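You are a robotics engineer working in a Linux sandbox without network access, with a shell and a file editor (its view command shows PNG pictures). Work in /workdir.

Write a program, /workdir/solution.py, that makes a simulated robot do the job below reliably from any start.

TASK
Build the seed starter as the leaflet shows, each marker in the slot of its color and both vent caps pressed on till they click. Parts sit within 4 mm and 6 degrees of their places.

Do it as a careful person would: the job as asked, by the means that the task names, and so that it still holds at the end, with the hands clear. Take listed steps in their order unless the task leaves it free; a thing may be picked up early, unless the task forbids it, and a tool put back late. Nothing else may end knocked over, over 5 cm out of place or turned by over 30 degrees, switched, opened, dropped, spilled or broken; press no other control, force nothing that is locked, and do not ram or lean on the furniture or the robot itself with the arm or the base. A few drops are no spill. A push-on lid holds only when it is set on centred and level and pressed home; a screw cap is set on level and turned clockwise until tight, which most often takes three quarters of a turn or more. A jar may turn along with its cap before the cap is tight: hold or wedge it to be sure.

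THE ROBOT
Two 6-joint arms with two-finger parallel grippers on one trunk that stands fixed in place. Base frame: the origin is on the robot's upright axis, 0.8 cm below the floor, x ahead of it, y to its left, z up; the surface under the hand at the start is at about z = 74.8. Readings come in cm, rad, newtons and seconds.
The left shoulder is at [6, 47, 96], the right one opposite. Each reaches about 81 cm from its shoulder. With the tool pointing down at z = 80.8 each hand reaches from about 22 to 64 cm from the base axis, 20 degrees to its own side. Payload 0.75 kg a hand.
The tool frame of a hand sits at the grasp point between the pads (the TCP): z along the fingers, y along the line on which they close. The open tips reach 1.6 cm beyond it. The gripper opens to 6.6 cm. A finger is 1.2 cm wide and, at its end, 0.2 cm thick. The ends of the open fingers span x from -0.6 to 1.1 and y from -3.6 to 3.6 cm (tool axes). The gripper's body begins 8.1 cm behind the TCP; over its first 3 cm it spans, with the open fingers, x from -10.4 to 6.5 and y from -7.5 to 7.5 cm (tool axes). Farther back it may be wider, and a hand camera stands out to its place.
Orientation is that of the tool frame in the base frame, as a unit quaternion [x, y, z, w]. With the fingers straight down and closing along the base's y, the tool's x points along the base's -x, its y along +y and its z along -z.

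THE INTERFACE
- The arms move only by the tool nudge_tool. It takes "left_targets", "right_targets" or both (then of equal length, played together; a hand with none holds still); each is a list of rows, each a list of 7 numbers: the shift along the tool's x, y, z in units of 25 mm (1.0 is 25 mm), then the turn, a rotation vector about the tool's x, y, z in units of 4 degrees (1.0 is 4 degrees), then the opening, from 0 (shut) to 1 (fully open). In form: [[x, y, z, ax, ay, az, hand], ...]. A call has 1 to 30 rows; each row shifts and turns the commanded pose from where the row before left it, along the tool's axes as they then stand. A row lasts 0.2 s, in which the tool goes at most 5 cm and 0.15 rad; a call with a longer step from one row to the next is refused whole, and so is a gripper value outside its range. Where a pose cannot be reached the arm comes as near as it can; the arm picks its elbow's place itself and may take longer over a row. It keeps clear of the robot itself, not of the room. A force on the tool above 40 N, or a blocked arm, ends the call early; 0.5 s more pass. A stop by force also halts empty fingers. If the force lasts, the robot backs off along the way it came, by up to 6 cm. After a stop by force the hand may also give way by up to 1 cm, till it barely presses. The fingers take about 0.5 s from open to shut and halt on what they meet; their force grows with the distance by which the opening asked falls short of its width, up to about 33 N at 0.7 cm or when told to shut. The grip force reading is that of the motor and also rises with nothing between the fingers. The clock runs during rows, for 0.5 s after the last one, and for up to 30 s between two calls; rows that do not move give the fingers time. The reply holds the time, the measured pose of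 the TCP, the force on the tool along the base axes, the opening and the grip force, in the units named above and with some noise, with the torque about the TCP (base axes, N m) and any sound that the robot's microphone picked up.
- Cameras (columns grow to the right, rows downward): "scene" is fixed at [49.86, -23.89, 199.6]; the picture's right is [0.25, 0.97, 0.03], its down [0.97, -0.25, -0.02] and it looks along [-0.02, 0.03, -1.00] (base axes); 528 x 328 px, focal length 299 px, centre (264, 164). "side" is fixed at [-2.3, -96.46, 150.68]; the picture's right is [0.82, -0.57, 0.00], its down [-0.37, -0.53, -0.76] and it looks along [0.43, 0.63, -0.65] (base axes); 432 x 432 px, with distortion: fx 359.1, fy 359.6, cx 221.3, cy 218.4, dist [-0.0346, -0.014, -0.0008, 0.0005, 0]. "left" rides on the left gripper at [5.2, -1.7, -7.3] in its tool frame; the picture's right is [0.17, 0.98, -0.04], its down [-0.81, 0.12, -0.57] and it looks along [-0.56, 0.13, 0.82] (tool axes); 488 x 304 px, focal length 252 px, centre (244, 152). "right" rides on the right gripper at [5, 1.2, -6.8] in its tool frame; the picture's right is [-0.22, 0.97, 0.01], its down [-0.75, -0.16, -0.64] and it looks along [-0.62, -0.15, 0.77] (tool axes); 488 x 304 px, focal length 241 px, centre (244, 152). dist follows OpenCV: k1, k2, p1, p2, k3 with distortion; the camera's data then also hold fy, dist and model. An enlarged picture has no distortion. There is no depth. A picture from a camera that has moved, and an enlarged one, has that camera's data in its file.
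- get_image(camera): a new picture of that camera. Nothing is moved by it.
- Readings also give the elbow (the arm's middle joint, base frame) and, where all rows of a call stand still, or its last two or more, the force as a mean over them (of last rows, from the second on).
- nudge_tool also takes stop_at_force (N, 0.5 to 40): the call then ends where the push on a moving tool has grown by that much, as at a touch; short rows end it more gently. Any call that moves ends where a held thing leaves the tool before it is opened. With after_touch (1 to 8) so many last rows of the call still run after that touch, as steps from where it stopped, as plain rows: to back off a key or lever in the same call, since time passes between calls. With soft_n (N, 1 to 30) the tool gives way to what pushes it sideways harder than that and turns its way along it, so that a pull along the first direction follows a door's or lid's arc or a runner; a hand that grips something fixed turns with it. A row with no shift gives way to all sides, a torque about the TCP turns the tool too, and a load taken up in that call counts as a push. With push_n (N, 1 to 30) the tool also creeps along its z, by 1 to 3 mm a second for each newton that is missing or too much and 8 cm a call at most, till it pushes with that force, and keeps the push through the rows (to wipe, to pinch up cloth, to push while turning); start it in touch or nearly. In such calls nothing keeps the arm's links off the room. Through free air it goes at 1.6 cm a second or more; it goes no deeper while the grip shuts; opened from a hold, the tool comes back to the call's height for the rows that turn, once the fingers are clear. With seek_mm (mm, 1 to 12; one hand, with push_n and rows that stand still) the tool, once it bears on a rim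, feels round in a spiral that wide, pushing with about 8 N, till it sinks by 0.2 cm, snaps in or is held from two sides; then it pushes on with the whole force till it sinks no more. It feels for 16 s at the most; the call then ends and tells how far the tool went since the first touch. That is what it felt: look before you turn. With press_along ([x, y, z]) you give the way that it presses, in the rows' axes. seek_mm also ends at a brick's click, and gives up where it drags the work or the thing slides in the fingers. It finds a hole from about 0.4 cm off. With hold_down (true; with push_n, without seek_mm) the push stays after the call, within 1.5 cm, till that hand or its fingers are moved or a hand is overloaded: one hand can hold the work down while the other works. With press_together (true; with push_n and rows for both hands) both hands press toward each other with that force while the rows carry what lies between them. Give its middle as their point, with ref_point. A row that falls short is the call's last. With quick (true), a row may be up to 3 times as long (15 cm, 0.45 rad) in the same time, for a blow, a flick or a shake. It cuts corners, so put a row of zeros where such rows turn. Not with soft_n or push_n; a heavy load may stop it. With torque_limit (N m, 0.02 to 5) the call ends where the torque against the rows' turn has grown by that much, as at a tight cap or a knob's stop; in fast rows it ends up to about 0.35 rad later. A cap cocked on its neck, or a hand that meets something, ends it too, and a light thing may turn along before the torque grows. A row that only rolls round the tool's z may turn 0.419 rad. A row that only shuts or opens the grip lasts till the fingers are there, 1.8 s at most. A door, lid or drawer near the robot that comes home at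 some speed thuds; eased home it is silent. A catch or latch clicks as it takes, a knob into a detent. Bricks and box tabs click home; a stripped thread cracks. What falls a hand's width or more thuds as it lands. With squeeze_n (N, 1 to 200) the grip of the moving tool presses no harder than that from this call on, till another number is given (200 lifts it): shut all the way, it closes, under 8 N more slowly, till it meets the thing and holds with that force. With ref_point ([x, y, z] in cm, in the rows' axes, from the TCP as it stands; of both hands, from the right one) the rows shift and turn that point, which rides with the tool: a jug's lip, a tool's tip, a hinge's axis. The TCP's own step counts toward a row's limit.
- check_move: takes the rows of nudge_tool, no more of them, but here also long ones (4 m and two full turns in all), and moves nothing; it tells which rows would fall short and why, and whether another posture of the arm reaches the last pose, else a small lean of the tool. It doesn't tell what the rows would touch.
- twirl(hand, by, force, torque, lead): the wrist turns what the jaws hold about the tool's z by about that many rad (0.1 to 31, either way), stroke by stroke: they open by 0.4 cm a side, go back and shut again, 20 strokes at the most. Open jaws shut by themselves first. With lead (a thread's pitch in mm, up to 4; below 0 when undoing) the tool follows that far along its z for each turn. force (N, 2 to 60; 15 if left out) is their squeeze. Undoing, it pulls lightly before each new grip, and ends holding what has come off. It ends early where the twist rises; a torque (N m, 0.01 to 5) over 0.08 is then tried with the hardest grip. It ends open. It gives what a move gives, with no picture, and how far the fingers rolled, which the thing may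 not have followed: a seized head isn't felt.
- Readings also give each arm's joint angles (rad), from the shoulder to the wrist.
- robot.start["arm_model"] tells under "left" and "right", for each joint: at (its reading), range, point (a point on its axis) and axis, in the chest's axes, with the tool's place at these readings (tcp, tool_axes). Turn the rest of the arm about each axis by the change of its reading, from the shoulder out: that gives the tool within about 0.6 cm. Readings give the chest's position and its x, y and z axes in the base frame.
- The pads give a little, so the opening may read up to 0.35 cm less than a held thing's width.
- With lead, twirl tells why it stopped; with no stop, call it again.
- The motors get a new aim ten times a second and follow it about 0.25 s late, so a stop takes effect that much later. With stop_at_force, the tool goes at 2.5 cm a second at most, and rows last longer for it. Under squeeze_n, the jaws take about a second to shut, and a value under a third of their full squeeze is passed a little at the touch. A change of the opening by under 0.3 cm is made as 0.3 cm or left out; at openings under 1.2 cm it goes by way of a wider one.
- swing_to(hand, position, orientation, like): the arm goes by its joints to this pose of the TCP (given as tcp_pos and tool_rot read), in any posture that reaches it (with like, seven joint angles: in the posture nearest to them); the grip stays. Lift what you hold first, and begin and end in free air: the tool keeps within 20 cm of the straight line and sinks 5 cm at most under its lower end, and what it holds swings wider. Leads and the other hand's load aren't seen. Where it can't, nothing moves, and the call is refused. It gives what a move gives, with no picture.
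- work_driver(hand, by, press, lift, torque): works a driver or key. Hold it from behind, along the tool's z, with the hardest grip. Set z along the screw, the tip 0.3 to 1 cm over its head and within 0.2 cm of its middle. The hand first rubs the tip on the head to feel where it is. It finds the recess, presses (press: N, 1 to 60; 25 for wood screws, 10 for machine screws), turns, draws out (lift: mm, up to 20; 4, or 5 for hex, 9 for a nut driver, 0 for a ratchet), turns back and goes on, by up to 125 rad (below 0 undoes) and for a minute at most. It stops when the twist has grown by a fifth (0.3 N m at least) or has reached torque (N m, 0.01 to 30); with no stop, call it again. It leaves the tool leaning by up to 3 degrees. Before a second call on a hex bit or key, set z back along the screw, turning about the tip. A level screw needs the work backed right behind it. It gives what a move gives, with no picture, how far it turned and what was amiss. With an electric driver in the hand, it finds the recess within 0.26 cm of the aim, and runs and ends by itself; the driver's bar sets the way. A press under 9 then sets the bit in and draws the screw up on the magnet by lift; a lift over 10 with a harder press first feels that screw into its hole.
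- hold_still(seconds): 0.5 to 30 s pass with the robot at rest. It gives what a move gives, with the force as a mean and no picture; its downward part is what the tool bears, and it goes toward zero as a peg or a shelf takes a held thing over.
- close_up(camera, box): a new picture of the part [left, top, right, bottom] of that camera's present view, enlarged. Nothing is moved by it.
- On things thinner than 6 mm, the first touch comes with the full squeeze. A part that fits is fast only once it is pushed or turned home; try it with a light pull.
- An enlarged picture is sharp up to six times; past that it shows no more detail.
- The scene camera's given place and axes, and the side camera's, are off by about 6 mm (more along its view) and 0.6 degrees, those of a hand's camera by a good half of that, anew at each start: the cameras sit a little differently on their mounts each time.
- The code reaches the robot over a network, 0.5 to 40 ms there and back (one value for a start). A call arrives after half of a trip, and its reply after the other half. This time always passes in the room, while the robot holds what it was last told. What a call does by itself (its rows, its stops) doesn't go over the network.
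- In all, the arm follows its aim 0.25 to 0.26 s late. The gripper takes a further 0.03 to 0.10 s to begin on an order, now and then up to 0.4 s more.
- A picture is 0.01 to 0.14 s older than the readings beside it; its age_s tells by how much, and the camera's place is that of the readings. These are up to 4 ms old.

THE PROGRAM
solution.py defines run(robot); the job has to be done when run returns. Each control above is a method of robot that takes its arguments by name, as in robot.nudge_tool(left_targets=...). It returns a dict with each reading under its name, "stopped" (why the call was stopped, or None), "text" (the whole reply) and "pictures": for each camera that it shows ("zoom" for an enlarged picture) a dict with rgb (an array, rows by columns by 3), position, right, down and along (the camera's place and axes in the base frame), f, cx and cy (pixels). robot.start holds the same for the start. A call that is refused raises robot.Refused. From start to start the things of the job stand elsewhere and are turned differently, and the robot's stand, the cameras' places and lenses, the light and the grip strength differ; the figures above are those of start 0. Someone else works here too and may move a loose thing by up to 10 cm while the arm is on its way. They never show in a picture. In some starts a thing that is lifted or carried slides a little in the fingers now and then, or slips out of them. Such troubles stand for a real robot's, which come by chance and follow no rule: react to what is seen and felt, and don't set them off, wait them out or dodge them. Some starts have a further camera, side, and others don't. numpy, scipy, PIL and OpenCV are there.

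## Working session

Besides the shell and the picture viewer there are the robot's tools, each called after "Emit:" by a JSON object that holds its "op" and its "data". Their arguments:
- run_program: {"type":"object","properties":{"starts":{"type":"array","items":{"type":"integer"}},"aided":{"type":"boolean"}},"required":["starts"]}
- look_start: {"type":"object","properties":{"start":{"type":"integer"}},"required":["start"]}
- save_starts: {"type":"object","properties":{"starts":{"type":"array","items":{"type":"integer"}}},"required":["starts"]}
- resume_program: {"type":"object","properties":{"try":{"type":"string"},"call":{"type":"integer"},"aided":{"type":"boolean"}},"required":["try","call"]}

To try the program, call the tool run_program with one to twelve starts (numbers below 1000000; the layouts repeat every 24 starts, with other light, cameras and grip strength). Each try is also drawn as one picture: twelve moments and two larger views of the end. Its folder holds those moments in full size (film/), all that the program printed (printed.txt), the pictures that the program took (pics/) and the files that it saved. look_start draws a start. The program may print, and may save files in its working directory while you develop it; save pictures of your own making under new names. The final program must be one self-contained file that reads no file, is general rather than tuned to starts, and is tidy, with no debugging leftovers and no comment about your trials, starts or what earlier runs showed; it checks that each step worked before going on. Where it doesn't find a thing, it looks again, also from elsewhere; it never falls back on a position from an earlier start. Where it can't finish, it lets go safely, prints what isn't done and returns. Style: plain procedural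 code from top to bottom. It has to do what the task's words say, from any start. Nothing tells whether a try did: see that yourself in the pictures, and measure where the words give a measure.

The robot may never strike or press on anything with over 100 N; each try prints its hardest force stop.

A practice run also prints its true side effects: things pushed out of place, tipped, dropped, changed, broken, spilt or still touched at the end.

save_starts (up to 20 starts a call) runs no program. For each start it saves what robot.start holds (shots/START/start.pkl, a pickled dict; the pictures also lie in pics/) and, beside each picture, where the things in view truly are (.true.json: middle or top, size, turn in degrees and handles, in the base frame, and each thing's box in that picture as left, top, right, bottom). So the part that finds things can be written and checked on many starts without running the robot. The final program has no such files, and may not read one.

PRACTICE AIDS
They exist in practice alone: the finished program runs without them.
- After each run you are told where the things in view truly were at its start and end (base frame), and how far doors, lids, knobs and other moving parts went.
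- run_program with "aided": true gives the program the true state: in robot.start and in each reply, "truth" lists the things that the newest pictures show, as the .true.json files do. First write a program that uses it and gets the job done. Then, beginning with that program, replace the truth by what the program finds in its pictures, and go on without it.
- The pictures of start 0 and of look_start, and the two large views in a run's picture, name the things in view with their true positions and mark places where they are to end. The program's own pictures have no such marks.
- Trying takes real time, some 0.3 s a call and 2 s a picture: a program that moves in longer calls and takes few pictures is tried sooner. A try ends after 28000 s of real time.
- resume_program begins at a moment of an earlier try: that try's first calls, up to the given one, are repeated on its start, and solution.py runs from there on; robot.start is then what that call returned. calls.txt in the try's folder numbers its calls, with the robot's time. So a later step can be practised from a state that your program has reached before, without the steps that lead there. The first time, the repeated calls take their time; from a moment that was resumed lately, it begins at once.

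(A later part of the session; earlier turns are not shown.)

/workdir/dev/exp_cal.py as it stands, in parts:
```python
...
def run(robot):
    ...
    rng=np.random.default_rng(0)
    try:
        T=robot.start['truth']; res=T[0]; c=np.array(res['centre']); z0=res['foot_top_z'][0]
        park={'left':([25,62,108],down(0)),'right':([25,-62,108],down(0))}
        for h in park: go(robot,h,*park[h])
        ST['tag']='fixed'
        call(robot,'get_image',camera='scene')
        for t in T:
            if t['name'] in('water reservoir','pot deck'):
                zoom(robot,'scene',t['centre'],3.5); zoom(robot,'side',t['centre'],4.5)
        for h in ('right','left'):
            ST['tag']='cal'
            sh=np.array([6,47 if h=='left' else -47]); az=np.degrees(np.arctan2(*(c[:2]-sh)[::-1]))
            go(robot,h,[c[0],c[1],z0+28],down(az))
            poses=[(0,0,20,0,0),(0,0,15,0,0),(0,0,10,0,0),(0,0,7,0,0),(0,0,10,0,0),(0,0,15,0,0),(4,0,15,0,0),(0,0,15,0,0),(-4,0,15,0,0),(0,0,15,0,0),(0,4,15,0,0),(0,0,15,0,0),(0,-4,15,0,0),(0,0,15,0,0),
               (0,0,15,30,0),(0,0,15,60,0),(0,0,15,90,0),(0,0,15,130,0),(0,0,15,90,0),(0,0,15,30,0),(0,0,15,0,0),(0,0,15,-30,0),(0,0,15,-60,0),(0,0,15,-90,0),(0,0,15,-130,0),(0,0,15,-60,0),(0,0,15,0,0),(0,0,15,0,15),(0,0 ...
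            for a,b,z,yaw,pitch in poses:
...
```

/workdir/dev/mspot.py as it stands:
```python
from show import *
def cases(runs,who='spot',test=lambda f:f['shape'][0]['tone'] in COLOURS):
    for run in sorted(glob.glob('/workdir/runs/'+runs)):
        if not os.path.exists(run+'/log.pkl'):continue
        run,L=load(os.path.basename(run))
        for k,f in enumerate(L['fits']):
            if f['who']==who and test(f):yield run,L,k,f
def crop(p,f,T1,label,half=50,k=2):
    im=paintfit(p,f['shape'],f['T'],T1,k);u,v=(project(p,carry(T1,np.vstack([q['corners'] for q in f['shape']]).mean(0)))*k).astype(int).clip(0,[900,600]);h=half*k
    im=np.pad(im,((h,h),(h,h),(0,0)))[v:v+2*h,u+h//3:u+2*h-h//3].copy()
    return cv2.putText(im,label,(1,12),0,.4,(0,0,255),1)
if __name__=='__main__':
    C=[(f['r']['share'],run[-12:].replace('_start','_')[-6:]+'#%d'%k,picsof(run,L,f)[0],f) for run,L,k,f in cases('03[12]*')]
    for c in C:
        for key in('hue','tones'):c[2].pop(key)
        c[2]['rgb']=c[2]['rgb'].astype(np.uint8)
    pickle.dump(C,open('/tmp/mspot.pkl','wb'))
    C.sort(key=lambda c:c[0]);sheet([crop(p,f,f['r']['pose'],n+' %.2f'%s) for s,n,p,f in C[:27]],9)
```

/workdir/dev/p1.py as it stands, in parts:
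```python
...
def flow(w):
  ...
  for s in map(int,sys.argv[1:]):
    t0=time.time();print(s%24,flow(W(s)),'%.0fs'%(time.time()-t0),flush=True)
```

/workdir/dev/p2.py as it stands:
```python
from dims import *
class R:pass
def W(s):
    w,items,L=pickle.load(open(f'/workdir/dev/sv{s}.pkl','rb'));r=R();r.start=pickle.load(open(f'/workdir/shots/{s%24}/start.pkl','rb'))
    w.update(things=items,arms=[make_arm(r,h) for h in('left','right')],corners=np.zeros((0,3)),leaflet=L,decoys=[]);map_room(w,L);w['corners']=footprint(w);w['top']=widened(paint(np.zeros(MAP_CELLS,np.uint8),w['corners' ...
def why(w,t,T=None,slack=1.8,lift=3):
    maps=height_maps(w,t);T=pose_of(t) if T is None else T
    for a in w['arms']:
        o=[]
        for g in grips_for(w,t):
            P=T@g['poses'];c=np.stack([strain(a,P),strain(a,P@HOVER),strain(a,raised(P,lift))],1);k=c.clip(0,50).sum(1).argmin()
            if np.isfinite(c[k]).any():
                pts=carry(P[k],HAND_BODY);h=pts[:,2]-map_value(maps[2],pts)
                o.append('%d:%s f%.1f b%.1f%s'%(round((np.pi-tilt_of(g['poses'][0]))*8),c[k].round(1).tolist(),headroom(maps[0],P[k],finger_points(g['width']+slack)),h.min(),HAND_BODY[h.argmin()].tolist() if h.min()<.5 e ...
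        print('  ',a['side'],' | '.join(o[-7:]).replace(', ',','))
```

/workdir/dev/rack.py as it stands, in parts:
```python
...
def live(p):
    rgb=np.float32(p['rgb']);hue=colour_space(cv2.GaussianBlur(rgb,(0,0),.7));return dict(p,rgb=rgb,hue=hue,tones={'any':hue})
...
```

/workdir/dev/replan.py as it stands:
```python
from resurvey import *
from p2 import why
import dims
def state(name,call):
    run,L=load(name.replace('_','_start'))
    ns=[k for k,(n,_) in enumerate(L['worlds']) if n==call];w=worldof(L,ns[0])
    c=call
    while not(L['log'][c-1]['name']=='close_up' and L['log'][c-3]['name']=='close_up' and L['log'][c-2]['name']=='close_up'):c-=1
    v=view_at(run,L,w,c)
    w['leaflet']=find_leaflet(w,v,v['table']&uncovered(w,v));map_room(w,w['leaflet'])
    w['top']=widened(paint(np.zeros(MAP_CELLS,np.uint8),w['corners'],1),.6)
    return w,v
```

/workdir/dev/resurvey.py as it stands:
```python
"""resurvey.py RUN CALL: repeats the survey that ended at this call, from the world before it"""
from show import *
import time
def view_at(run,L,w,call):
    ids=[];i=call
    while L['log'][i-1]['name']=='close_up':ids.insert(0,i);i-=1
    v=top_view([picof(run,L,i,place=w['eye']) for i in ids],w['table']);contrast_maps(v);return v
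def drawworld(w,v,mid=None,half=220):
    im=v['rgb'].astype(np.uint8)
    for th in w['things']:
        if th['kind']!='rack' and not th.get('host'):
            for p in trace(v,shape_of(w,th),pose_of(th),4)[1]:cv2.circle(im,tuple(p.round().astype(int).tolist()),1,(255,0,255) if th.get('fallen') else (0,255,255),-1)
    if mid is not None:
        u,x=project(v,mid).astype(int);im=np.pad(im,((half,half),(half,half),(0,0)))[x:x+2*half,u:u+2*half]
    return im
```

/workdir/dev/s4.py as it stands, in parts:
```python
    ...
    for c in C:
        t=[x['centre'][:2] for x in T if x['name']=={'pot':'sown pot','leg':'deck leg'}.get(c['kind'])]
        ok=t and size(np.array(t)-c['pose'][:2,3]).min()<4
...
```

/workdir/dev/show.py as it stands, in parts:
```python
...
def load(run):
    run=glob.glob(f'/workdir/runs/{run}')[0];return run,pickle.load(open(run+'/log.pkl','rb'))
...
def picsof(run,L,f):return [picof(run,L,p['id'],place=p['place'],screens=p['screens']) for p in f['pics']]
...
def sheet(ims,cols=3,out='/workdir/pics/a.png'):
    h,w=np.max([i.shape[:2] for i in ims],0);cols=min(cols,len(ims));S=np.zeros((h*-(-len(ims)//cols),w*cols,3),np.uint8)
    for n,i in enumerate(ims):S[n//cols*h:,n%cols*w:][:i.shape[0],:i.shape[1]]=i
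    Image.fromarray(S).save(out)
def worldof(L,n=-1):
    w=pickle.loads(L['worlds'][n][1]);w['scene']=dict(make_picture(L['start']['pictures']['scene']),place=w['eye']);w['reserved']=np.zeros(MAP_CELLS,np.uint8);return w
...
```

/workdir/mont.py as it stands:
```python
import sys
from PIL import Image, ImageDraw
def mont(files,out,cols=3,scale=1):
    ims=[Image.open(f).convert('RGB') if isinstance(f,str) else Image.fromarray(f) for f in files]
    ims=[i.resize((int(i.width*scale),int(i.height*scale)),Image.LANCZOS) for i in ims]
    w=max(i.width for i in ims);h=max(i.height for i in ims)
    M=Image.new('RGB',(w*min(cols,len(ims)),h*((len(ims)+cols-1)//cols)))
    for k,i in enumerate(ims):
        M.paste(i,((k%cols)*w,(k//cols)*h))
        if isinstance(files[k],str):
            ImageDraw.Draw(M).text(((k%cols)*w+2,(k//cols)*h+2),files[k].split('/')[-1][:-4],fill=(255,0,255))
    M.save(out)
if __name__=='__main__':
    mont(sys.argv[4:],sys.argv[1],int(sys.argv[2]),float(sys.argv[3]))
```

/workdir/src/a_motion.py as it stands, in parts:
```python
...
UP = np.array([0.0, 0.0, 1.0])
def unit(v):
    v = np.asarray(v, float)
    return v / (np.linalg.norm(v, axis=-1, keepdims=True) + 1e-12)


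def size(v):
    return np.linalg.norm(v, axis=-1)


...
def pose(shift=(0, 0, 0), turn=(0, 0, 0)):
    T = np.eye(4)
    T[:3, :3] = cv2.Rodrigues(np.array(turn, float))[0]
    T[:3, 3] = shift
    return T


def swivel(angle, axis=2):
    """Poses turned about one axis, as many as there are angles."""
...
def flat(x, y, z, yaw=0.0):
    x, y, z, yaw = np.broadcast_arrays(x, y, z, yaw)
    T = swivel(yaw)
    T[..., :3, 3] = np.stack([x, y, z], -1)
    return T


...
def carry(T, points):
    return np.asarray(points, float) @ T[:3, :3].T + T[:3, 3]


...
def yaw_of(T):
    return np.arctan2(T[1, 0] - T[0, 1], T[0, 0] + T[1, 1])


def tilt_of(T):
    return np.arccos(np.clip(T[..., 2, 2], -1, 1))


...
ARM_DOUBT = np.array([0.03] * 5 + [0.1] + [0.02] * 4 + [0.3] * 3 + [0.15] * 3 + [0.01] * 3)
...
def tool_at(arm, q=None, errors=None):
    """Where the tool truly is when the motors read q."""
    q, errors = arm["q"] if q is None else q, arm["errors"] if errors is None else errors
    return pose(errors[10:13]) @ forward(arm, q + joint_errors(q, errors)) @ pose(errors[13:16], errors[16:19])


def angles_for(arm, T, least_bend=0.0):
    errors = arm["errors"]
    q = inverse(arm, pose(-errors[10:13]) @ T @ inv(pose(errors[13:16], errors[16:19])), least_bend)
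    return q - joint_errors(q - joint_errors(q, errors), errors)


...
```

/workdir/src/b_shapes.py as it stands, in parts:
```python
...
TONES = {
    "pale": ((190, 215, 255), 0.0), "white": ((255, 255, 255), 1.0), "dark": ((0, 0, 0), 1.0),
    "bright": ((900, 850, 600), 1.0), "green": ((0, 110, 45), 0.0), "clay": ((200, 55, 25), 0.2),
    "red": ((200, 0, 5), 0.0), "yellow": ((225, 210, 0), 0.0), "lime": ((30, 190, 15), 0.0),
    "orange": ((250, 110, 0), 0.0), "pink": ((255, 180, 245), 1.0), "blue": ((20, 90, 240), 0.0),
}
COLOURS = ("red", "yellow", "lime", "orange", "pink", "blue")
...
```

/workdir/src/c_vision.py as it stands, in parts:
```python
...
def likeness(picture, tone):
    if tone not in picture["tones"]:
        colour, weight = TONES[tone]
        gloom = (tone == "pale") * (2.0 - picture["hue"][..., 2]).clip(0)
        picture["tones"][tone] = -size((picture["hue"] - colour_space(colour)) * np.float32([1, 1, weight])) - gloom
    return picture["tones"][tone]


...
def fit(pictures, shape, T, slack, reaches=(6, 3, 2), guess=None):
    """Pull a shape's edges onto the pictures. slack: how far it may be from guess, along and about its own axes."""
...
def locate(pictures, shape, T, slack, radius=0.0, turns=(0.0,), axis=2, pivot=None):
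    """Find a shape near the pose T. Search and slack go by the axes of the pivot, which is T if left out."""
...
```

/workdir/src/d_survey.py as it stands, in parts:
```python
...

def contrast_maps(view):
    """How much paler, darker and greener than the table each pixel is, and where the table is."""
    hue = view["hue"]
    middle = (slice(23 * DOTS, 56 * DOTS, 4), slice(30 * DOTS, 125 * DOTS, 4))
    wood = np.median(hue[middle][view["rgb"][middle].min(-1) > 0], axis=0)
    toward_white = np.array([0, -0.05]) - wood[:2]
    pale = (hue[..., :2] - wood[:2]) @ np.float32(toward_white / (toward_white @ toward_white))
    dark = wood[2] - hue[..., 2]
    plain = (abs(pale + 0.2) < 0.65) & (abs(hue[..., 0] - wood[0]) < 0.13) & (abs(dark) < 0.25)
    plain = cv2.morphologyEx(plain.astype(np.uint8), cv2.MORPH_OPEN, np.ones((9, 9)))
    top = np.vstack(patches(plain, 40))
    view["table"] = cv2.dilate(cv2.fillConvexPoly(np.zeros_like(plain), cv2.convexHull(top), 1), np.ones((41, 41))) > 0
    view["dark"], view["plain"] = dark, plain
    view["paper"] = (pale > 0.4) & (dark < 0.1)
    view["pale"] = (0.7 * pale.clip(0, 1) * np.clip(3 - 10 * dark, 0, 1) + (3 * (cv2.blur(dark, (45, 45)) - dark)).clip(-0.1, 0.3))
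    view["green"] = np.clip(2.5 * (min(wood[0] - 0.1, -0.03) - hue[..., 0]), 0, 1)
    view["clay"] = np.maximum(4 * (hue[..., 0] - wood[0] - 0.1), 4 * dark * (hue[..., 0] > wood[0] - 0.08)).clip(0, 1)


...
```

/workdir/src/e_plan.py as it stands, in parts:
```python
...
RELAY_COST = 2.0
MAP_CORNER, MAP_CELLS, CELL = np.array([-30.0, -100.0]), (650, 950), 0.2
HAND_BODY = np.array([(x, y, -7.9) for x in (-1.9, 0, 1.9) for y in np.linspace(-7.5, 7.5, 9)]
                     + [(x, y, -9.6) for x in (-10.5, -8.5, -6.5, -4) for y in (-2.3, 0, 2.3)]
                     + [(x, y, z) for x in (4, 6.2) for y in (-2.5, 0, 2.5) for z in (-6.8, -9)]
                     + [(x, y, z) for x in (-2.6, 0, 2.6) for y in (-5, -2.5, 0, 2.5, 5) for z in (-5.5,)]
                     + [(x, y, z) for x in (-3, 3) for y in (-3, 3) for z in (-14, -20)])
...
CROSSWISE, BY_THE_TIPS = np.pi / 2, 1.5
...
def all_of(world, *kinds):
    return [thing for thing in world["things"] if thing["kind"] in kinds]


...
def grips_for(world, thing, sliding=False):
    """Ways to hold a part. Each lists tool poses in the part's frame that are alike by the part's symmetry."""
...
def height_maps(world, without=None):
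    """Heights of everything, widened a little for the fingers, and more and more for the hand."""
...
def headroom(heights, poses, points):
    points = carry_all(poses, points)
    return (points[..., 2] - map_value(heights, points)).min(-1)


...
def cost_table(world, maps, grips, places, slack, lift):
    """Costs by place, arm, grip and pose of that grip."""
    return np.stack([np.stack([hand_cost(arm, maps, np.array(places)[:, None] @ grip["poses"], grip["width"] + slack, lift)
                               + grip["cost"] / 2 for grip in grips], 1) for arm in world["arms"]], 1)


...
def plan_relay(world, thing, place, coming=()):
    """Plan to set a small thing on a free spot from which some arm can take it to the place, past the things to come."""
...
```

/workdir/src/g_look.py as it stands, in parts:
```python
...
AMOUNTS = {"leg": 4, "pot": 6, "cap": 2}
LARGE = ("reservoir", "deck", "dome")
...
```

View /workdir/pics/a.png

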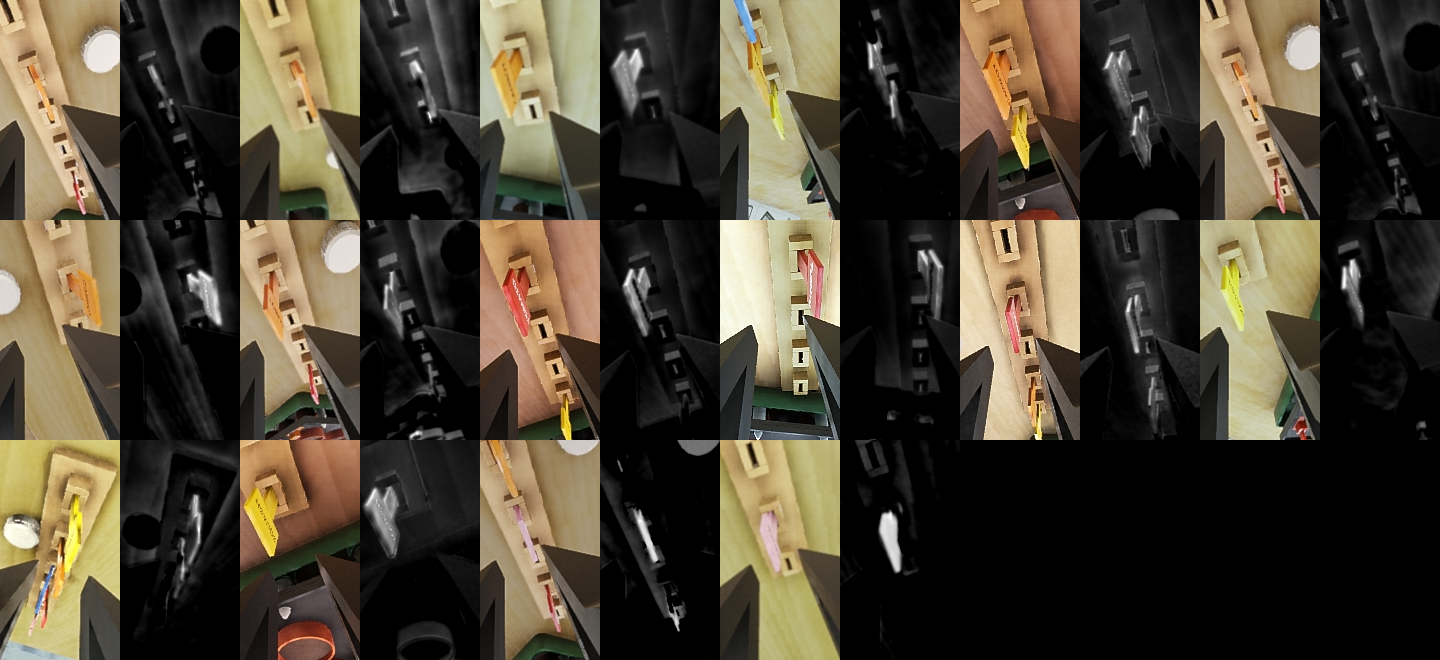

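```bash
cd /workdir/dev && cat > mtest.py <<'E'
from rack import *
C=[c for c in pickle.load(open('/tmp/rack.pkl','rb')) if not(c['name'].startswith('032_5#') and int(c['name'][6:])>300) and c['name'] not in('032_11#343','032_11#344','032_11#345')]
def vivid(p,col,pc,gain=1/100):
    t=np.float32(TONES[col][0]);d=np.float32(unit(t-t.mean()))
    s=cv2.GaussianBlur(p['rgb'],(0,0),.7)@d*np.float32(gain)
    p['tones'][col]=np.maximum(s,np.percentile(s,pc)) if pc else s
def vivid2(p,col,pc,gain=1/100):
    rgb=cv2.GaussianBlur(p['rgb'],(0,0),.7);t=np.float32(TONES[col][0])-np.median(rgb[:100],(0,1));d=np.float32(unit(t-t.mean()))
    s=rgb@d*np.float32(gain)
    p['tones'][col]=np.maximum(s,np.percentile(s[:100],pc)) if pc else s
def clipped(p,col,pc):
    s=likeness(p,col);p['tones'][col]=np.maximum(s,np.percentile(s,pc))
V={'old':lambda p,c:0,'clip95':lambda p,c:clipped(p,c,95),'lin':lambda p,c:vivid(p,c,0),'lin90':lambda p,c:vivid(p,c,90),'rel':lambda p,c:vivid2(p,c,0),'rel80':lambda p,c:vivid2(p,c,80),'rel80g':lambda p,c:vivid2(p,c,80,1/200)}
if __name__=='__main__':
  S={k:[] for k in V};bad={k:[] for k in V}
  for c in [c for c in C if c['first']]:
    f=c['f'];rng=np.random.default_rng(0);T0=f['r']['pose'] if c['name']!='032_11#342' else f['T'];P=[pose(np.r_[(T0-f['T'])[:2,3]+rng.uniform(-1.1,1.1,2),0])@f['T'] for _ in range(5)];R={}
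    for k,v in V.items():
        p=live(c['p']);v(p,c['col']);R[k]=[locate([p],f['shape'],T,*f['a'],pivot=pose(T[:3,3])) for T in P]
    head=lambda r:carry(r['pose'],4.5*UP);m=np.median([head(r) for k in R for r in R[k]],0)
    for k in V:
        ok=[size(head(r)-m)<.45 for r in R[k]];S[k]+=[r['share'] for r,o in zip(R[k],ok) if o]
        if not all(ok):bad[k].append('%s%s:%d'%(c['col'][0],c['name'][2:],5-sum(ok)))
  for k in V:print(k,len(S[k]),np.percentile(S[k],[0,2,10,50]).round(2),' '.join(bad[k][:14]))
E
time python3 mtest.py
```

```text
old 217 [0.52 0.53 0.59 0.81] y1_11#262:2 p1_11#307:3 o1_11#352:4 r1_16#176:4 b1_16#446:4 o1_16#491:1 r1_19#192:1 l1_19#287:4 y1_19#332:1 r1_3#189:3 o1_3#234:1 y1_3#297:2 p1_3#405:1 p1_6#268:1
clip95 226 [0.36 0.44 0.57 0.76] y1_11#262:2 o1_11#352:2 r1_16#176:3 o1_16#491:1 r1_19#192:1 l1_19#287:3 r1_3#189:2 o1_3#234:3 y1_3#297:5 b1_3#488:4 r1_6#358:1 b2_11#207:1 y2_11#252:1 o2_11#342:5
lin 252 [0.52 0.58 0.65 0.86] r1_16#176:2 b1_16#446:1 o1_16#491:3 r1_19#192:1 l1_19#287:4 r1_3#189:2 p1_6#268:1 o1_6#313:3 r1_6#358:2 b2_11#207:1 r2_18#314:1 o2_18#359:2 r2_3#181:3 o2_3#226:1
lin90 249 [0.47 0.55 0.64 0.84] r1_16#176:2 b1_16#446:1 o1_16#491:3 l1_19#287:2 p1_19#377:1 r1_3#189:2 b1_3#488:1 b1_6#178:3 p1_6#268:3 o1_6#313:3 r1_6#358:2 b2_18#179:3 r2_18#314:1 o2_18#359:2
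rel 252 [0.52 0.57 0.65 0.89] r1_16#176:2 b1_16#446:1 o1_16#491:3 r1_19#192:1 l1_19#287:4 r1_3#189:2 y1_3#297:1 o1_6#313:3 r1_6#358:2 l2_11#162:1 b2_11#207:1 r2_18#314:1 o2_18#359:2 r2_3#181:3
rel80 251 [0.5  0.59 0.66 0.86] r1_16#176:2 b1_16#446:1 o1_16#491:3 r1_19#192:1 l1_19#287:2 p1_19#377:1 r1_3#189:3 y1_3#297:1 p1_6#268:1 o1_6#313:3 r1_6#358:3 b2_18#179:3 r2_18#314:1 o2_18#359:2
rel80g 246 [0.11 0.5  0.6  0.85] o1_11#352:1 r1_16#176:2 b1_16#446:3 o1_16#491:3 r1_19#192:1 l1_19#287:2 r1_3#189:2 y1_3#297:1 b1_6#178:1 p1_6#268:1 o1_6#313:3 r1_6#358:4 b2_18#179:3 p2_18#269:1
real	0m10.901s
user	0m10.596s
sys	0m0.300s
```

```bash
cd /workdir/dev && sed -i 's/ok=\[size(head(r)-m)<.45 for r in R\[k\]\]/ok=[size((head(r)-m)@f["T"][:3,:3]*[1,3,1])<.9 for r in R[k]]/' mtest.py && python3 mtest.py
```

```text
old 239 [0.47 0.53 0.59 0.79] y1_11#262:2 o1_11#352:4 r1_16#176:4 b1_16#446:1 l1_19#287:1 r1_3#189:3 o1_3#234:1 y1_3#297:1 p1_3#405:1 p1_6#268:1 l2_11#162:1 y2_11#252:1 p2_11#297:1 o2_11#342:4
clip95 250 [0.   0.41 0.55 0.74] y1_11#262:2 o1_11#352:1 r1_16#176:3 l1_19#287:2 r1_3#189:2 o1_3#234:1 y1_3#297:3 b1_3#488:1 r1_6#358:1 y2_11#252:1 o2_11#342:3 b2_18#179:4 r2_18#314:2 o2_18#359:5
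lin 261 [0.48 0.57 0.65 0.86] r1_16#176:2 b1_16#446:1 o1_16#491:3 l1_19#287:1 r1_3#189:2 p1_6#268:1 o1_6#313:3 r1_6#358:1 r2_18#314:1 o2_18#359:2 r2_3#181:3 o2_3#226:1 o2_4#476:1 r2_4#566:2
lin90 257 [0.47 0.55 0.63 0.83] r1_16#176:2 o1_16#491:3 l1_19#287:2 r1_3#189:2 b1_3#488:1 b1_6#178:2 p1_6#268:3 o1_6#313:3 r1_6#358:1 b2_18#179:3 r2_18#314:1 o2_18#359:2 o2_4#476:1 r2_4#566:2
rel 262 [0.52 0.56 0.65 0.89] r1_16#176:2 b1_16#446:1 o1_16#491:3 l1_19#287:1 r1_3#189:2 y1_3#297:1 o1_6#313:3 r1_6#358:1 r2_18#314:1 o2_18#359:2 r2_3#181:3 o2_4#476:1 r2_4#566:2
rel80 262 [0.5  0.59 0.65 0.86] r1_16#176:2 b1_16#446:1 o1_16#491:3 l1_19#287:2 r1_3#189:2 p1_6#268:1 o1_6#313:3 r1_6#358:1 b2_18#179:2 r2_18#314:1 o2_18#359:2 o2_4#476:1 r2_4#566:2
rel80g 260 [0.11 0.5  0.59 0.83] r1_16#176:2 b1_16#446:3 o1_16#491:3 l1_19#287:1 r1_3#189:2 o1_6#313:3 b2_18#179:3 p2_18#269:1 r2_18#314:1 o2_18#359:3 o2_4#476:1 r2_4#566:2
```

```bash
cd /workdir && ./ed <<'E'
ed('c','''"count": matched.sum(), "weight": weight}''','''"count": matched.sum(), "weight": weight, "contrast": np.sqrt(falls[matched]).sum() / max(len(falls), 20)}''',
'''"count": 0, "weight": np.zeros((6, 6))}''','''"count": 0, "weight": np.zeros((6, 6)), "contrast": 0.0}''',
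'''return dict(result, share=0.0, count=0)''','''return dict(result, share=0.0, count=0, contrast=0.0)''')
E
cd dev; cat > mtest2.py <<'E'
from mtest import *
def loc(p,f,T):
    return max((fit([p],f['shape'],T@flat(x,y,0),f['a'][0],guess=T) for x in np.arange(-1.6,1.7,.8) for y in np.arange(-1.8,1.9,.3)),key=lambda r:r['contrast'])
V={k:V[k] for k in('old','lin','rel','rel80')}
S={k:[] for k in V};bad={k:[] for k in V};ims=[]
for c in [c for c in C if c['first']]:
    f=c['f'];rng=np.random.default_rng(0);T0=f['r']['pose'] if c['name']!='032_11#342' else f['T'];P=[pose(np.r_[(T0-f['T'])[:2,3]+rng.uniform(-1.1,1.1,2),0])@f['T'] for _ in range(3)];R={}
    for k,v in V.items():
        p=live(c['p']);v(p,c['col']);R[k]=[loc(p,f,T) for T in P]
    head=lambda r:carry(r['pose'],4.5*UP);m=np.median([head(r) for k in R for r in R[k]],0)
    for k in V:
        ok=[size((head(r)-m)@f["T"][:3,:3]*[1,3,1])<.9 for r in R[k]];S[k]+=[(r['share'],r['contrast']) for r,o in zip(R[k],ok) if o]
        if not all(ok):
            bad[k].append('%s%s:%d'%(c['col'][0],c['name'][2:],3-sum(ok)))
            if k=='rel80':ims.append(crop(p,f,R[k][ok.index(False)]['pose'],c['name']))
for k in V:print(k,len(S[k]),np.percentile(S[k],[0,2,10,50],axis=0).T.round(2).tolist(),' '.join(bad[k][:14]))
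if ims:sheet(ims[:18],9)
E
time python3 mtest2.py
```

```text
old 155 [[0.61, 0.64, 0.68, 0.87], [0.3, 0.31, 0.34, 0.47]] y1_16#311:1 y1_19#332:1 r1_3#189:1 o1_6#313:1 r1_6#358:1 o2_11#342:1 o2_18#359:2 r2_3#181:1 o2_4#476:3 y2_4#521:3 r2_4#566:1
lin 165 [[0.66, 0.7, 0.75, 0.92], [0.32, 0.33, 0.37, 0.5]] p1_6#268:2 p2_18#269:1 p2_4#328:2 o2_4#476:1
rel 169 [[0.68, 0.69, 0.76, 0.93], [0.39, 0.4, 0.42, 0.51]] r1_6#358:1 o2_4#476:1
rel80 166 [[0.65, 0.67, 0.75, 0.93], [0.25, 0.31, 0.4, 0.5]] r1_6#358:1 r2_3#181:1 o2_4#476:1 y2_4#521:2
real	1m56.836s
user	1m56.245s
sys	0m0.222s
```

```bash
cd /workdir/dev; cat > mtest3.py <<'E'
from mspot import *
def vivid(p,col,k):
    rgb=cv2.GaussianBlur(p['rgb'],(0,0),.7);t=np.float32(TONES[col][0])-np.median(rgb[:100:3,::3],(0,1));d=np.float32(unit(t-k*t.mean()))
    p['tones'][col]=rgb@d/100
S={}
for run in sorted(glob.glob('/workdir/runs/03[12]*')):
    if not os.path.exists(run+'/log.pkl') or run.endswith('start5'):continue
    run,L=load(os.path.basename(run));last=None
    for n,f in enumerate(L['fits']):
        tones={q['tone'] for q in f['shape']}&set(COLOURS)
        if not tones or f['who']=='spot' and len(tones)==1 or (f['who'],f['at'])==last:continue
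        last=f['who'],f['at']
        if len(tones)>1 and n%4:continue
        key=f['who']+str(len(f['pics']))+'-'+str(len(tones));row=[]
        for k in(None,1,.6):
            ps=picsof(run,L,f)
            if k:[vivid(p,c,k) for p in ps for c in tones]
            r=locate(ps,f['shape'],f['T'],*f['a'],**f['k']);r0=r if k is None else r0;row.append((r['share'],size((r['pose']-r0['pose'])[:3,3])))
        S.setdefault(key,[]).append(row)
for key,v in S.items():
    v=np.array(v);print(key,len(v),*[np.percentile(v[:,k,0],[0,5,25,50]).round(2) for k in range(3)],np.percentile(v[:,1:,1],[50,90],axis=0).T.round(2).tolist())
E
time python3 mtest3.py
```

```text
sight1-6 31 [0.71 0.75 0.83 0.88] [0.73 0.76 0.83 0.86] [0.66 0.75 0.82 0.88] [[0.0, 0.01], [0.01, 0.02]]
spot1-6 5 [0.19 0.31 0.78 0.86] [0.24 0.35 0.8  0.85] [0.24 0.36 0.8  0.85] [[0.0, 0.08], [0.0, 0.08]]
<genexpr>1-6 2 [0.86 0.86 0.87 0.88] [0.86 0.86 0.87 0.89] [0.85 0.85 0.87 0.89] [[0.0, 0.0], [0.0, 0.0]]
spot_host1-6 77 [0.46 0.52 0.64 0.7 ] [0.47 0.52 0.64 0.7 ] [0.47 0.52 0.65 0.69] [[0.01, 0.05], [0.01, 0.06]]
inspect_load1-1 55 [0.33 0.52 0.67 0.81] [0.3  0.52 0.74 0.86] [0.25 0.51 0.6  0.77] [[0.01, 0.07], [0.01, 0.13]]
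inspect_load2-1 133 [0.24 0.48 0.79 0.89] [0.21 0.47 0.76 0.92] [0.33 0.59 0.76 0.88] [[0.02, 0.22], [0.01, 0.21]]
seat_from_hand1-1 130 [0.   0.14 0.85 0.93] [0.   0.11 0.85 0.92] [0.   0.15 0.86 0.93] [[0.0, 0.0], [0.0, 0.0]]
<genexpr>1-1 59 [0.07 0.51 0.69 0.77] [0.11 0.51 0.64 0.77] [0.27 0.51 0.71 0.76] [[0.11, 0.26], [0.09, 0.25]]
inspect_load1-6 9 [0.3  0.52 0.88 0.93] [0.41 0.6  0.88 0.93] [0.5  0.65 0.88 0.94] [[0.0, 0.02], [0.0, 0.02]]
recheck1-6 3 [0.59 0.61 0.71 0.84] [0.59 0.61 0.71 0.84] [0.58 0.61 0.71 0.84] [[0.0, 0.01], [0.0, 0.01]]
real	1m22.525s
user	1m19.991s
sys	0m2.193s
```

```bash
cd /workdir/dev; python3 - <<'E'
from replan import *
from p2 import W
for s in(3,4,5,11,18,19):
    a=W(s+24);run,L=load('032_start%d'%s);b=worldof(L,2)
    print(s,[(k[:3],(all_of(b,k)[0]['pose']-all_of(a,k)[0]['pose'])[:3,3].round(1).tolist()) for k in('reservoir','dome')],[ (x['errors']/ARM_DOUBT).std().round(2) for x in b['arms']], (tool_at(b['arms'][1],np.array([.3,1.2,.5,0,.9,0]))-tool_at(a['arms'][1],np.array([.3,1.2,.5,0,.9,0])))[:3,3].round(1))
E
```

```text
3 [('res', [1.3, 0.6, 0.1]), ('dom', [1.5, 0.6, -0.0])] [np.float64(0.24), np.float64(0.41)] [0.3 0.4 0.4]
4 [('res', [0.9, 1.3, -0.0]), ('dom', [1.2, 1.3, 0.1])] [np.float64(0.75), np.float64(0.49)] [0.8 0.4 0.4]
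5 [('res', [-1.1, 0.0, 0.2]), ('dom', [-0.8, 0.3, 0.6])] [np.float64(0.7), np.float64(0.49)] [0.3 0.5 0.4]
11 [('res', [-0.2, -0.1, -0.1]), ('dom', [0.0, -0.1, 0.1])] [np.float64(0.44), np.float64(0.34)] [ 0.2  0.4 -0.1]
18 [('res', [-0.8, -1.5, 0.1]), ('dom', [-1.6, -1.8, 0.1])] [np.float64(0.47), np.float64(0.56)] [-0.6 -0.7 -0.7]
19 [('res', [2.5, -0.1, -0.0]), ('dom', [3.5, -7.5, 0.1])] [np.float64(0.53), np.float64(0.58)] [-0.4  0.3 -0.7]
```

```bash
cd /workdir && cp -r src bak/src7 && ./ed <<'E'
ed('e',
'''    leans = np.arange(-5, 7) if kind in LARGE else np.arange(-7, 14) if lying else np.arange(-6, 10)
''','''    leans = np.arange(-5, 11 if sliding else 7) if kind in LARGE else np.arange(-7, 14) if lying else np.arange(-6, 10)
''',
'''slant = (2.5 if kind in AMOUNTS else 6)''','''slant = (2.5 if sliding or kind in AMOUNTS else 6)''',
'''            detour = 2 * (ends[:, :, nearest].min(2) if kind in LARGE else ends.min((2, 3))) + RELAY_COST * (1 if kind in AMOUNTS else 2)
            costs[:, row] = np.minimum((ends + start).min((2, 3)), detour).clip(0, 40)
''','''            detour = 2 * (ends[:, :, nearest].min(2) + RELAY_COST) if kind in LARGE else 2 * ends.min((2, 3)) + RELAY_COST
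            costs[:, row] = np.minimum((ends + start).min((2, 3)), np.inf if kind == "marker" else detour).clip(0, 40)
''',
('def plan_handover','def plan_detour'),'',
'''    relay = plan_handover(world, thing) if thing["kind"] == "marker" else plan_relay(world, thing, place)
''','''    relay = thing["kind"] != "marker" and plan_relay(world, thing, place)
''')
ed('d','''guess @ swivel(turn), (1, 1, 0.3, 0.002''','''guess @ swivel(turn), (1, 1, 0.01, 0.002''',
'''(1, 1, 0.2, 0.002, 0.002, 9)''','''(1, 1, 0.01, 0.002, 0.002, 9)''')
ed('g','''(radius, radius, 0.05, 0.002''','''(radius, radius, 0.002, 0.002''')
E
grep -n "def plan_detour" -B4 src/e_plan.py | head; cd dev; python3 - <<'E'
s=open('p2.py').read()
s=s.replace("def W(s):\n","def W(s,seed=0):\n").replace("    w.update(things=items","""    g=np.random.default_rng(seed*100+s);M=flat(*g.uniform(-1,1,2)*[1,2]+[[0,2,-1.5,1][seed%4],0],0,g.uniform(-.02,.02)) if seed else np.eye(4)
    for t in items:
        t['pose']=M@t['pose']
        if t['kind'] in LARGE:t['pose'][2,3]=w['table']
    L=carry(M,L)
    w.update(things=items""")
open('p2.py','w').write(s)
s=open('p1.py').read()
s=s.replace("flow(W(s))","flow(W(s,int(os.environ.get('SEED',0))))")
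open('p1.py','w').write(s)
E
time SEED=1 bash pp
```

```text
337-    ends = cost_table(world, maps, grips, places, 0.8, APPROACH[kind])
338-    return [dict(best_transfer(world, thing, grips, start, end, place), number=number) for number, end, place in zip(numbers, ends, places)]
339-
340-
341:def plan_detour(world, direct):
Still running in the background as job /tmp/bash_jobs.1000/80e839133914 (pid 5677).
```

```bash
tail -n +6 /tmp/bash_jobs.1000/80e839133914/stdout
```

```text
0  le:pL1~pR1~pL4~lR1~resR0>[39,-7,-11]R3R0R0R2 de:L5x po:L4L4L3L2L1R1 ma:R2R1R1R1R1R1 do:R1 ca:R1L2 73s
1  le:lR2~cR2~resL3>[48,-3,0]R6R5R2R2 de:resR0>[48,-2,34]L3x po:L5L4L4L3L1L2 ma:R5R4R3R2R1R1 do:R3 ca:R2L3 61s
2  le:resR1>[44,-7,23]R1R2R1L2 de:L4 po:L3L3L1R4R3R2 ma:R4R2R1R1R1R1 do:R1 ca:R2R1 31s
3  le:cR4~resR0>[43,-2,-34]R5R2R2FAIL 19s
4  le:pL1~pL1~lL2~cL2~cR2~resL2>[49,4,46]lR3~L7L1R2R2 de:L2x po:L4L3L3L2L1L2 ma:R8!R6R5R4R2R2 do:domR7>[71,-30,69]R5 ca:R2L2 93s
5  le:pL0~lL2~cL1~resL1>[46,6,46]lR5~R2R2L5L1 de:L1 po:L2L2L2L0L0L1 ma:R8!R5R5R3R3R1 do:domR5>[68,-24,-69]R4 ca:R2L2 47s
6  le:pL1~resR2>[37,-1,11]R5R4R0R1 de:L4 po:L5L2L2L1L1L1 ma:R4R2R2R1R1R1 do:R1 ca:L6L1 26s
7  le:pL1~lL2~cR2~cL2~resL0>[45,4,0]L1R6R3R2 de:L2x po:L7L2L2L0L1L1 ma:R7!R4R4R2R1FAIL 45s
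8  le:pL1~lR8~resR1>[38,0,11]R1R4R2FAIL 37s
9  le:cL2~resR2>[48,2,-46]lR6~R3R0L6L2 de:L2x po:L4L3L1L1L1FAIL 45s
10  le:lL2~cR2~cR2~resR0>[41,-7,0]R3R1R1R2 de:L3x po:L3L3L2L1R3R3 ma:R3R1R1R1R1R1 do:R2 ca:R1R2 82s
11  le:lL7~cR4~resR0>[44,-1,34]R5R2R2L3 de:L2x po:L3L3L3L1L1L1 ma:R4R3R2R1R1R1 do:R3 ca:R4R0 40s
12  le:resR1>[42,-1,-34]R5R2R2L2 de:L3x po:L3L3L3L1L1L1 ma:R3R3R1R1R2R1 do:R2 ca:L6L2 29s
13  le:cR1~resR1>[37,-12,11]R2R2R1R2 de:decL1>[63,18,0]L4 po:L4L3L2R5R4R2 ma:R1R1R1R1R1R1 do:R1 ca:R2L2 32s
14  le:lR2~cR2~resR1>[43,-9,11]R3R0R1R2 de:decL1>[65,17,0]L5x po:L5L5L3L3L1R5 ma:R3R1R1R1R1R1 do:R1 ca:R5R2 31s
15  le:lL2~cL5~resR2>[43,0,-23]resR1>[42,-3,0]R4R1R2L2 de:L2 po:L3L2L2L0L1R3 ma:R3R2R2R1R1R1 do:R1 ca:R1L1 49s
16  le:pL5~lR2~cR1~R4R2R1FAIL 21s
17  le:pR1~pL0~resL0>[40,4,80]L3R5R2R2 de:L1 po:L0L0L0L1L1R1 ma:R5R4R3R2R1R1 do:R4 ca:R5R1 51s
18  le:pR1~lR7~resR0>[45,-8,-34]R4R2R1R3 de:decL4>[66,23,-11]L4x po:L5L3L2R5R0R1 ma:R3R2R1R1R1R1 do:R1 ca:L5L3 53s
19  le:cR1~cR1~resR1>[44,-12,-23]R1R3R1R3 de:decL2>[69,20,-11]L5x! po:L5L4L3R5R4R2 ma:R2R1R1R1R1R1 do:R1 ca:R1R2 52s
20  le:lR2~cR2~resR0>[43,-2,-11]resL2>[43,-5,0]R4R3R1R1 de:L3x po:L4L3L3L2L1R5 ma:R4R2R1R1R1R1 do:domR4>[67,-39,11]R2x ca:R3R2 38s
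21  le:lR2~resR0>[43,-3,-11]R4R1R1L2 de:L3 po:L4L3L2L2L0R2 ma:R5R3R2R1R1R1 do:R2 ca:R1L2 39s
22  le:pL1~resR0>[45,-4,11]R3R1R1L4 de:L3x po:L5L4L3L3L2L1 ma:R5R3R2R1R1R1 do:R4 ca:R3L2 23s
23  le:pR1~lR2~resR1>[41,-4,-23]R4R3R1R1 de:L4x po:L3L3L2L1L1R1 ma:R4R2R1R1R1R1 do:R2x ca:R2L2 45s
```

Emit:
{"op": "save_starts", "data": {"starts": [27,51,75,99,32,56,80,33,57,81,40,64,88,31,55,79]}}

```text
shots/27: start.pkl, pics/000_scene.true.json, pics/000_right.true.json, pics/000_left.true.json, pics/000_side.true.json
shots/51: start.pkl, pics/000_scene.true.json, pics/000_right.true.json, pics/000_left.true.json, pics/000_side.true.json
shots/75: start.pkl, pics/000_scene.true.json, pics/000_right.true.json, pics/000_left.true.json, pics/000_side.true.json
shots/99: start.pkl, pics/000_scene.true.json, pics/000_right.true.json, pics/000_left.true.json, pics/000_side.true.json
shots/32: start.pkl, pics/000_scene.true.json, pics/000_right.true.json, pics/000_left.true.json, pics/000_side.true.json
shots/56: start.pkl, pics/000_scene.true.json, pics/000_right.true.json, pics/000_left.true.json, pics/000_side.true.json
shots/80: start.pkl, pics/000_scene.true.json, pics/000_right.true.json, pics/000_left.true.json, pics/000_side.true.json
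shots/33: start.pkl, pics/000_scene.true.json, pics/000_right.true.json, pics/000_left.true.json, pics/000_side.true.json
shots/57: start.pkl, pics/000_scene.true.json, pics/000_right.true.json, pics/000_left.true.json, pics/000_side.true.json
shots/81: start.pkl, pics/000_scene.true.json, pics/000_right.true.json, pics/000_left.true.json, pics/000_side.true.json
shots/40: start.pkl, pics/000_scene.true.json, pics/000_right.true.json, pics/000_left.true.json, pics/000_side.true.json
shots/64: start.pkl, pics/000_scene.true.json, pics/000_right.true.json, pics/000_left.true.json, pics/000_side.true.json
shots/88: start.pkl, pics/000_scene.true.json, pics/000_right.true.json, pics/000_left.true.json, pics/000_side.true.json
shots/31: start.pkl, pics/000_scene.true.json, pics/000_right.true.json, pics/000_left.true.json, pics/000_side.true.json
shots/55: start.pkl, pics/000_scene.true.json, pics/000_right.true.json, pics/000_left.true.json, pics/000_side.true.json
shots/79: start.pkl, pics/000_scene.true.json, pics/000_right.true.json, pics/000_left.true.json, pics/000_side.true.json
```

```bash
cd /workdir; python3 - <<'E'
import glob,json,numpy as np
R={}
for d in glob.glob('shots/*'):
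    s=int(d.split('/')[1]);f=glob.glob(d+'/pics/*scene*.true.json')
    t=json.load(open(f[0]));t=t if isinstance(t,list) else t['things']
    R[s]=t
print(R[3][0])
for l in range(24):
    ss=sorted(s for s in R if s%24==l);o=[]
    for s in ss:
        P=[(min(np.hypot(t['middle'][0]-6,t['middle'][1]-47*k) for k in(1,-1)),t['name'],t['middle']) for t in R[s] if 'middle' in t and any(k in t['name'] for k in('leg','sown','cap'))]
        m=max(P);r=[t for t in R[s] if 'reserv' in t['name']]
        o.append('%s%.1f(%.1f,%.1f,%.1f)'%(m[1][-3:],m[0],*m[2]))
    print(l,*o)
E
```

```text
{'name': 'water reservoir', 'centre': [44.9, -0.2, 75.5], 'size': [26.2, 19.1, 3.0], 'yaw': -88.0, 'tilt': 0, 'foot_top_z': [74.0, 77.0], 'box': [225, 132, 315, 215]}Traceback (most recent call last):
  File "<stdin>", line 12, in <module>
ValueError: max() iterable argument is empty
```

```bash
cd /workdir; cat > dev/far.py <<'E'
import glob,json,numpy as np
R={}
for d in glob.glob('/workdir/shots/*'):
    s=int(d.split('/')[-1]);R[s]=[]
    for f in glob.glob(d+'/pics/*.true.json'):
        t=json.load(open(f));R[s]+=t if isinstance(t,list) else t['things']
for l in range(24):
    ss=sorted(s for s in R if s%24==l);o=[]
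    for s in ss:
        P=[(min(np.hypot(t['centre'][0]-6,t['centre'][1]-47*k) for k in(1,-1)),t['name'],t['centre']) for t in R[s] if 'centre' in t and any(k in t['name'] for k in('leg','sown','cap'))]
        m=max(P)
        o.append('%s%.1f(%.1f,%.1f)'%(m[1][-3:],m[0],*m[2][:2]))
    print(l,*o)
E
python3 dev/far.py
```

```text
0 pot56.6(38.5,0.7) pot56.6(38.5,0.7) pot56.6(38.5,0.7)
1 pot51.9(48.4,17.0) pot51.9(48.4,17.0) pot51.9(48.4,17.0)
2 pot63.1(61.4,-16.8) pot63.1(61.4,-16.8)
3 leg74.7(64.9,1.1) leg74.7(64.9,1.1) leg74.7(64.9,1.1) leg74.7(64.9,1.1) leg74.7(64.9,1.1)
4 pot53.6(52.3,19.9)
5 leg66.1(59.1,-7.7)
6 leg68.8(59.9,-4.2)
7 pot72.1(68.9,11.8) pot72.1(68.9,11.7) pot72.1(68.9,11.7) pot72.1(68.9,11.7)
8 leg71.4(63.1,-4.2) leg71.4(63.1,-4.2) leg71.4(63.1,-4.1) leg71.4(63.1,-4.2)
9 pot74.8(66.1,2.4) pot74.8(66.1,2.4) pot74.8(66.1,2.4) pot74.8(66.1,2.4)
10 leg59.2(58.5,-19.6)
11 leg73.1(64.3,2.9) leg73.2(64.3,2.8)
12 leg69.4(57.3,0.3)
13 pot65.3(61.6,-12.8)
14 pot55.9(60.4,34.0)
15 pot55.1(52.6,17.6)
16 leg74.0(63.6,0.6) leg74.0(63.6,0.6) leg74.0(63.6,0.6) leg74.0(63.6,0.6)
17 leg67.3(64.2,-13.2)
18 leg72.3(62.9,-2.4)
19 pot69.5(57.7,-0.6)
20 leg56.6(52.7,-15.1)
21 leg66.5(57.1,-4.5)
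22 pot55.2(45.2,8.2)
23 leg64.1(64.5,-20.8)
```

```bash
cd /workdir/dev; python3 - <<'E'
from p2 import *
w=W(27);a=w['arms'][0];print(a['links'],a['shoulder'],np.array(a['robot'].start['arm_model']['left']['range']).tolist())
zs=[]
for d in glob.glob('/workdir/shots/*'):
    t=json.load(open(d+'/pics/000_scene.true.json'));t=t if isinstance(t,list) else t['things'];zs.append([x['foot_top_z'][0] for x in t if 'sown' in x['name']][0])
print(min(zs),max(zs))
for kind in('leg','pot','cap'):
  for z in(73.8,75.8):
    w['table']=z;w['things']=[];w['room']=np.full(MAP_CELLS,z,np.float32);maps=height_maps(w);w['scale']=.96
    rs=np.arange(70,80,.2);P=flat(6+rs*.8,47-rs*.6,z,np.arctan2(-.6,.8));t=dict(kind=kind,pose=P[0]);G=grips_for(w,t)
    c=cost_table(w,maps,G,P,1.8,3)[:,0].min(-1);k=np.where(np.isfinite(c.min(1)))[0][-1];g=G[c[k].argmin()]
    print(kind,z,rs[k].round(1),'lean',(np.pi-tilt_of(g['poses'][0]))*8,angles_for(a,P[k]@g['poses'][0]),headroom(maps[2],P[k]@g['poses'][0],HAND_BODY))
E
```

```text
[30.585 29.998 19.976] [ 6.01 46.99 96.01] [[-3.05433, 3.05433], [-1.81514, 1.22173], [0.0, 0.0], [0.03491, 3.10669], [-3.05433, 3.05433], [-1.8326, 2.19911], [-3.05433, 3.05433]]
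73.2 75.0
leg 73.8 74.6 lean 7.0 [-0.643  1.402  0.507 -0.     0.357  0.   ] 4.167564836172559
leg 75.8 75.6 lean 9.0 [-0.643  1.356  0.693 -3.141  0.032  3.141] 1.6731479291267135
pot 73.8 75.6 lean 9.0 [-0.643  1.355  0.693 -3.141  0.032  3.141] 3.689147929126719
pot 75.8 76.4 lean 9.0 [-0.643  1.348  0.635 -0.001  0.034  0.001] 3.689147929126719
cap 73.8 72.8 lean 7.0 [-0.643  1.366  0.678 -0.     0.223  0.   ] 1.5755648361725605
cap 75.8 73.6 lean 7.0 [-0.643  1.359  0.619 -0.     0.289  0.   ] 1.5755648361725605
```

```bash
cd /workdir && ./ed <<'E'
ed('a','LOWEST = np.array([-2.6, -1.2, 0.3, -2.3, 0.22, -2.85])','LOWEST = np.array([-2.6, -1.2, 0.3, -2.3, 0.17, -2.85])','[2.6, 1.405,','[2.6, 1.412,')
ed('e','''((0, 0, 3.65), 0, 1.4, BY_THE_TIPS)],''','''((0, 0, 3.65), 0, 1.4, BY_THE_TIPS), ((0, 0, 4.6), 0, 0.84, 5)],''',
'''(drawback == BY_THE_TIPS)''','''(drawback >= BY_THE_TIPS)''',
'''else np.arange(-6, 10)
''','''else np.r_[-6:7, 7:9.1:0.5]
''')
E
cd dev; python3 - <<'E'
from dims import *
errs=[]
for d in glob.glob('/workdir/runs/03[012]*/log.pkl'):
    L=pickle.load(open(d,'rb'))
    if len(L['worlds'])>4:errs.append([a['errors'] for a in pickle.loads(L['worlds'][-1][1])['arms']])
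pickle.dump(errs,open('errs.pkl','wb'));print(len(errs))
for s in range(24,48):
    w,items,L=pickle.load(open(f'sv{s}.pkl','rb'))
    t=json.load(open(f'/workdir/shots/{s%24}/pics/000_scene.true.json'));t=t if isinstance(t,list) else t['things']
    A=[];B=[]
    for x in t:
        k={'sown pot':'pot','deck leg':'leg','water reservoir':'reservoir','pot deck':'deck'}.get(x['name'])
        if k:
            c=min((i['pose'][:2,3] for i in items if i['kind']==k),key=lambda p:size(p-x['centre'][:2]));A.append(c@[1,1j]);B.append(np.array(x['centre'][:2])@[1,1j])
    a,b=np.polyfit(A,B,1)
    for i in items:
        z=a*(i['pose'][:2,3]@[1,1j])+b;i['pose']=flat(z.real,z.imag,i['pose'][2,3],yaw_of(i['pose'])+np.angle(a))
    z=a*(L[:,:2]@[1,1j])+b;L[:,0]=z.real;L[:,1]=z.imag
    pickle.dump((w,items,L),open(f'tv{s}.pkl','wb'))
    print(s%24,'%.1f'%max(min(size(i['pose'][:2,3]-[6,47*k]) for k in(1,-1)) for i in items if i['kind']=='cap'),end='; ')
s=open('p2.py').read()
i=s.index("    g=np");j=s.index("    L=carry")
s=s[:i]+"""    g=np.random.default_rng(seed*100+s);dz=[74.2,73.2,75.2,73.6][seed%4]-w['table'];M=flat(*g.uniform(-.5,.5,2)+[.3,0],dz);w['table']+=dz;w['scale']=g.uniform(.94,1.04)
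    for t in items:
        t['pose']=M@t['pose']
        if t['kind'] in LARGE:t['pose'][2,3]=w['table']
"""+s[j:]
s=s.replace('/sv{s}','/tv{s}').replace(";return w\n","\n    E=pickle.load(open('/workdir/dev/errs.pkl','rb'))\n    for a,e in zip(w['arms'],E[g.integers(len(E))]):a['errors']=e\n    return w\n")
open('p2.py','w').write(s)
E
(SEED=1 bash pp > /tmp/pp1.txt 2>&1 &) ; sleep 1
```

```text
18
0 50.6; 1 50.2; 2 42.3; 3 69.5; 4 51.9; 5 53.7; 6 69.6; 7 52.4; 8 43.4; 9 52.1; 10 52.8; 11 65.2; 12 68.6; 13 55.6; 14 65.9; 15 69.5; 16 45.4; 17 45.9; 18 48.0; 19 49.5; 20 51.8; 21 51.5; 22 49.0; 23 57.6; 
```

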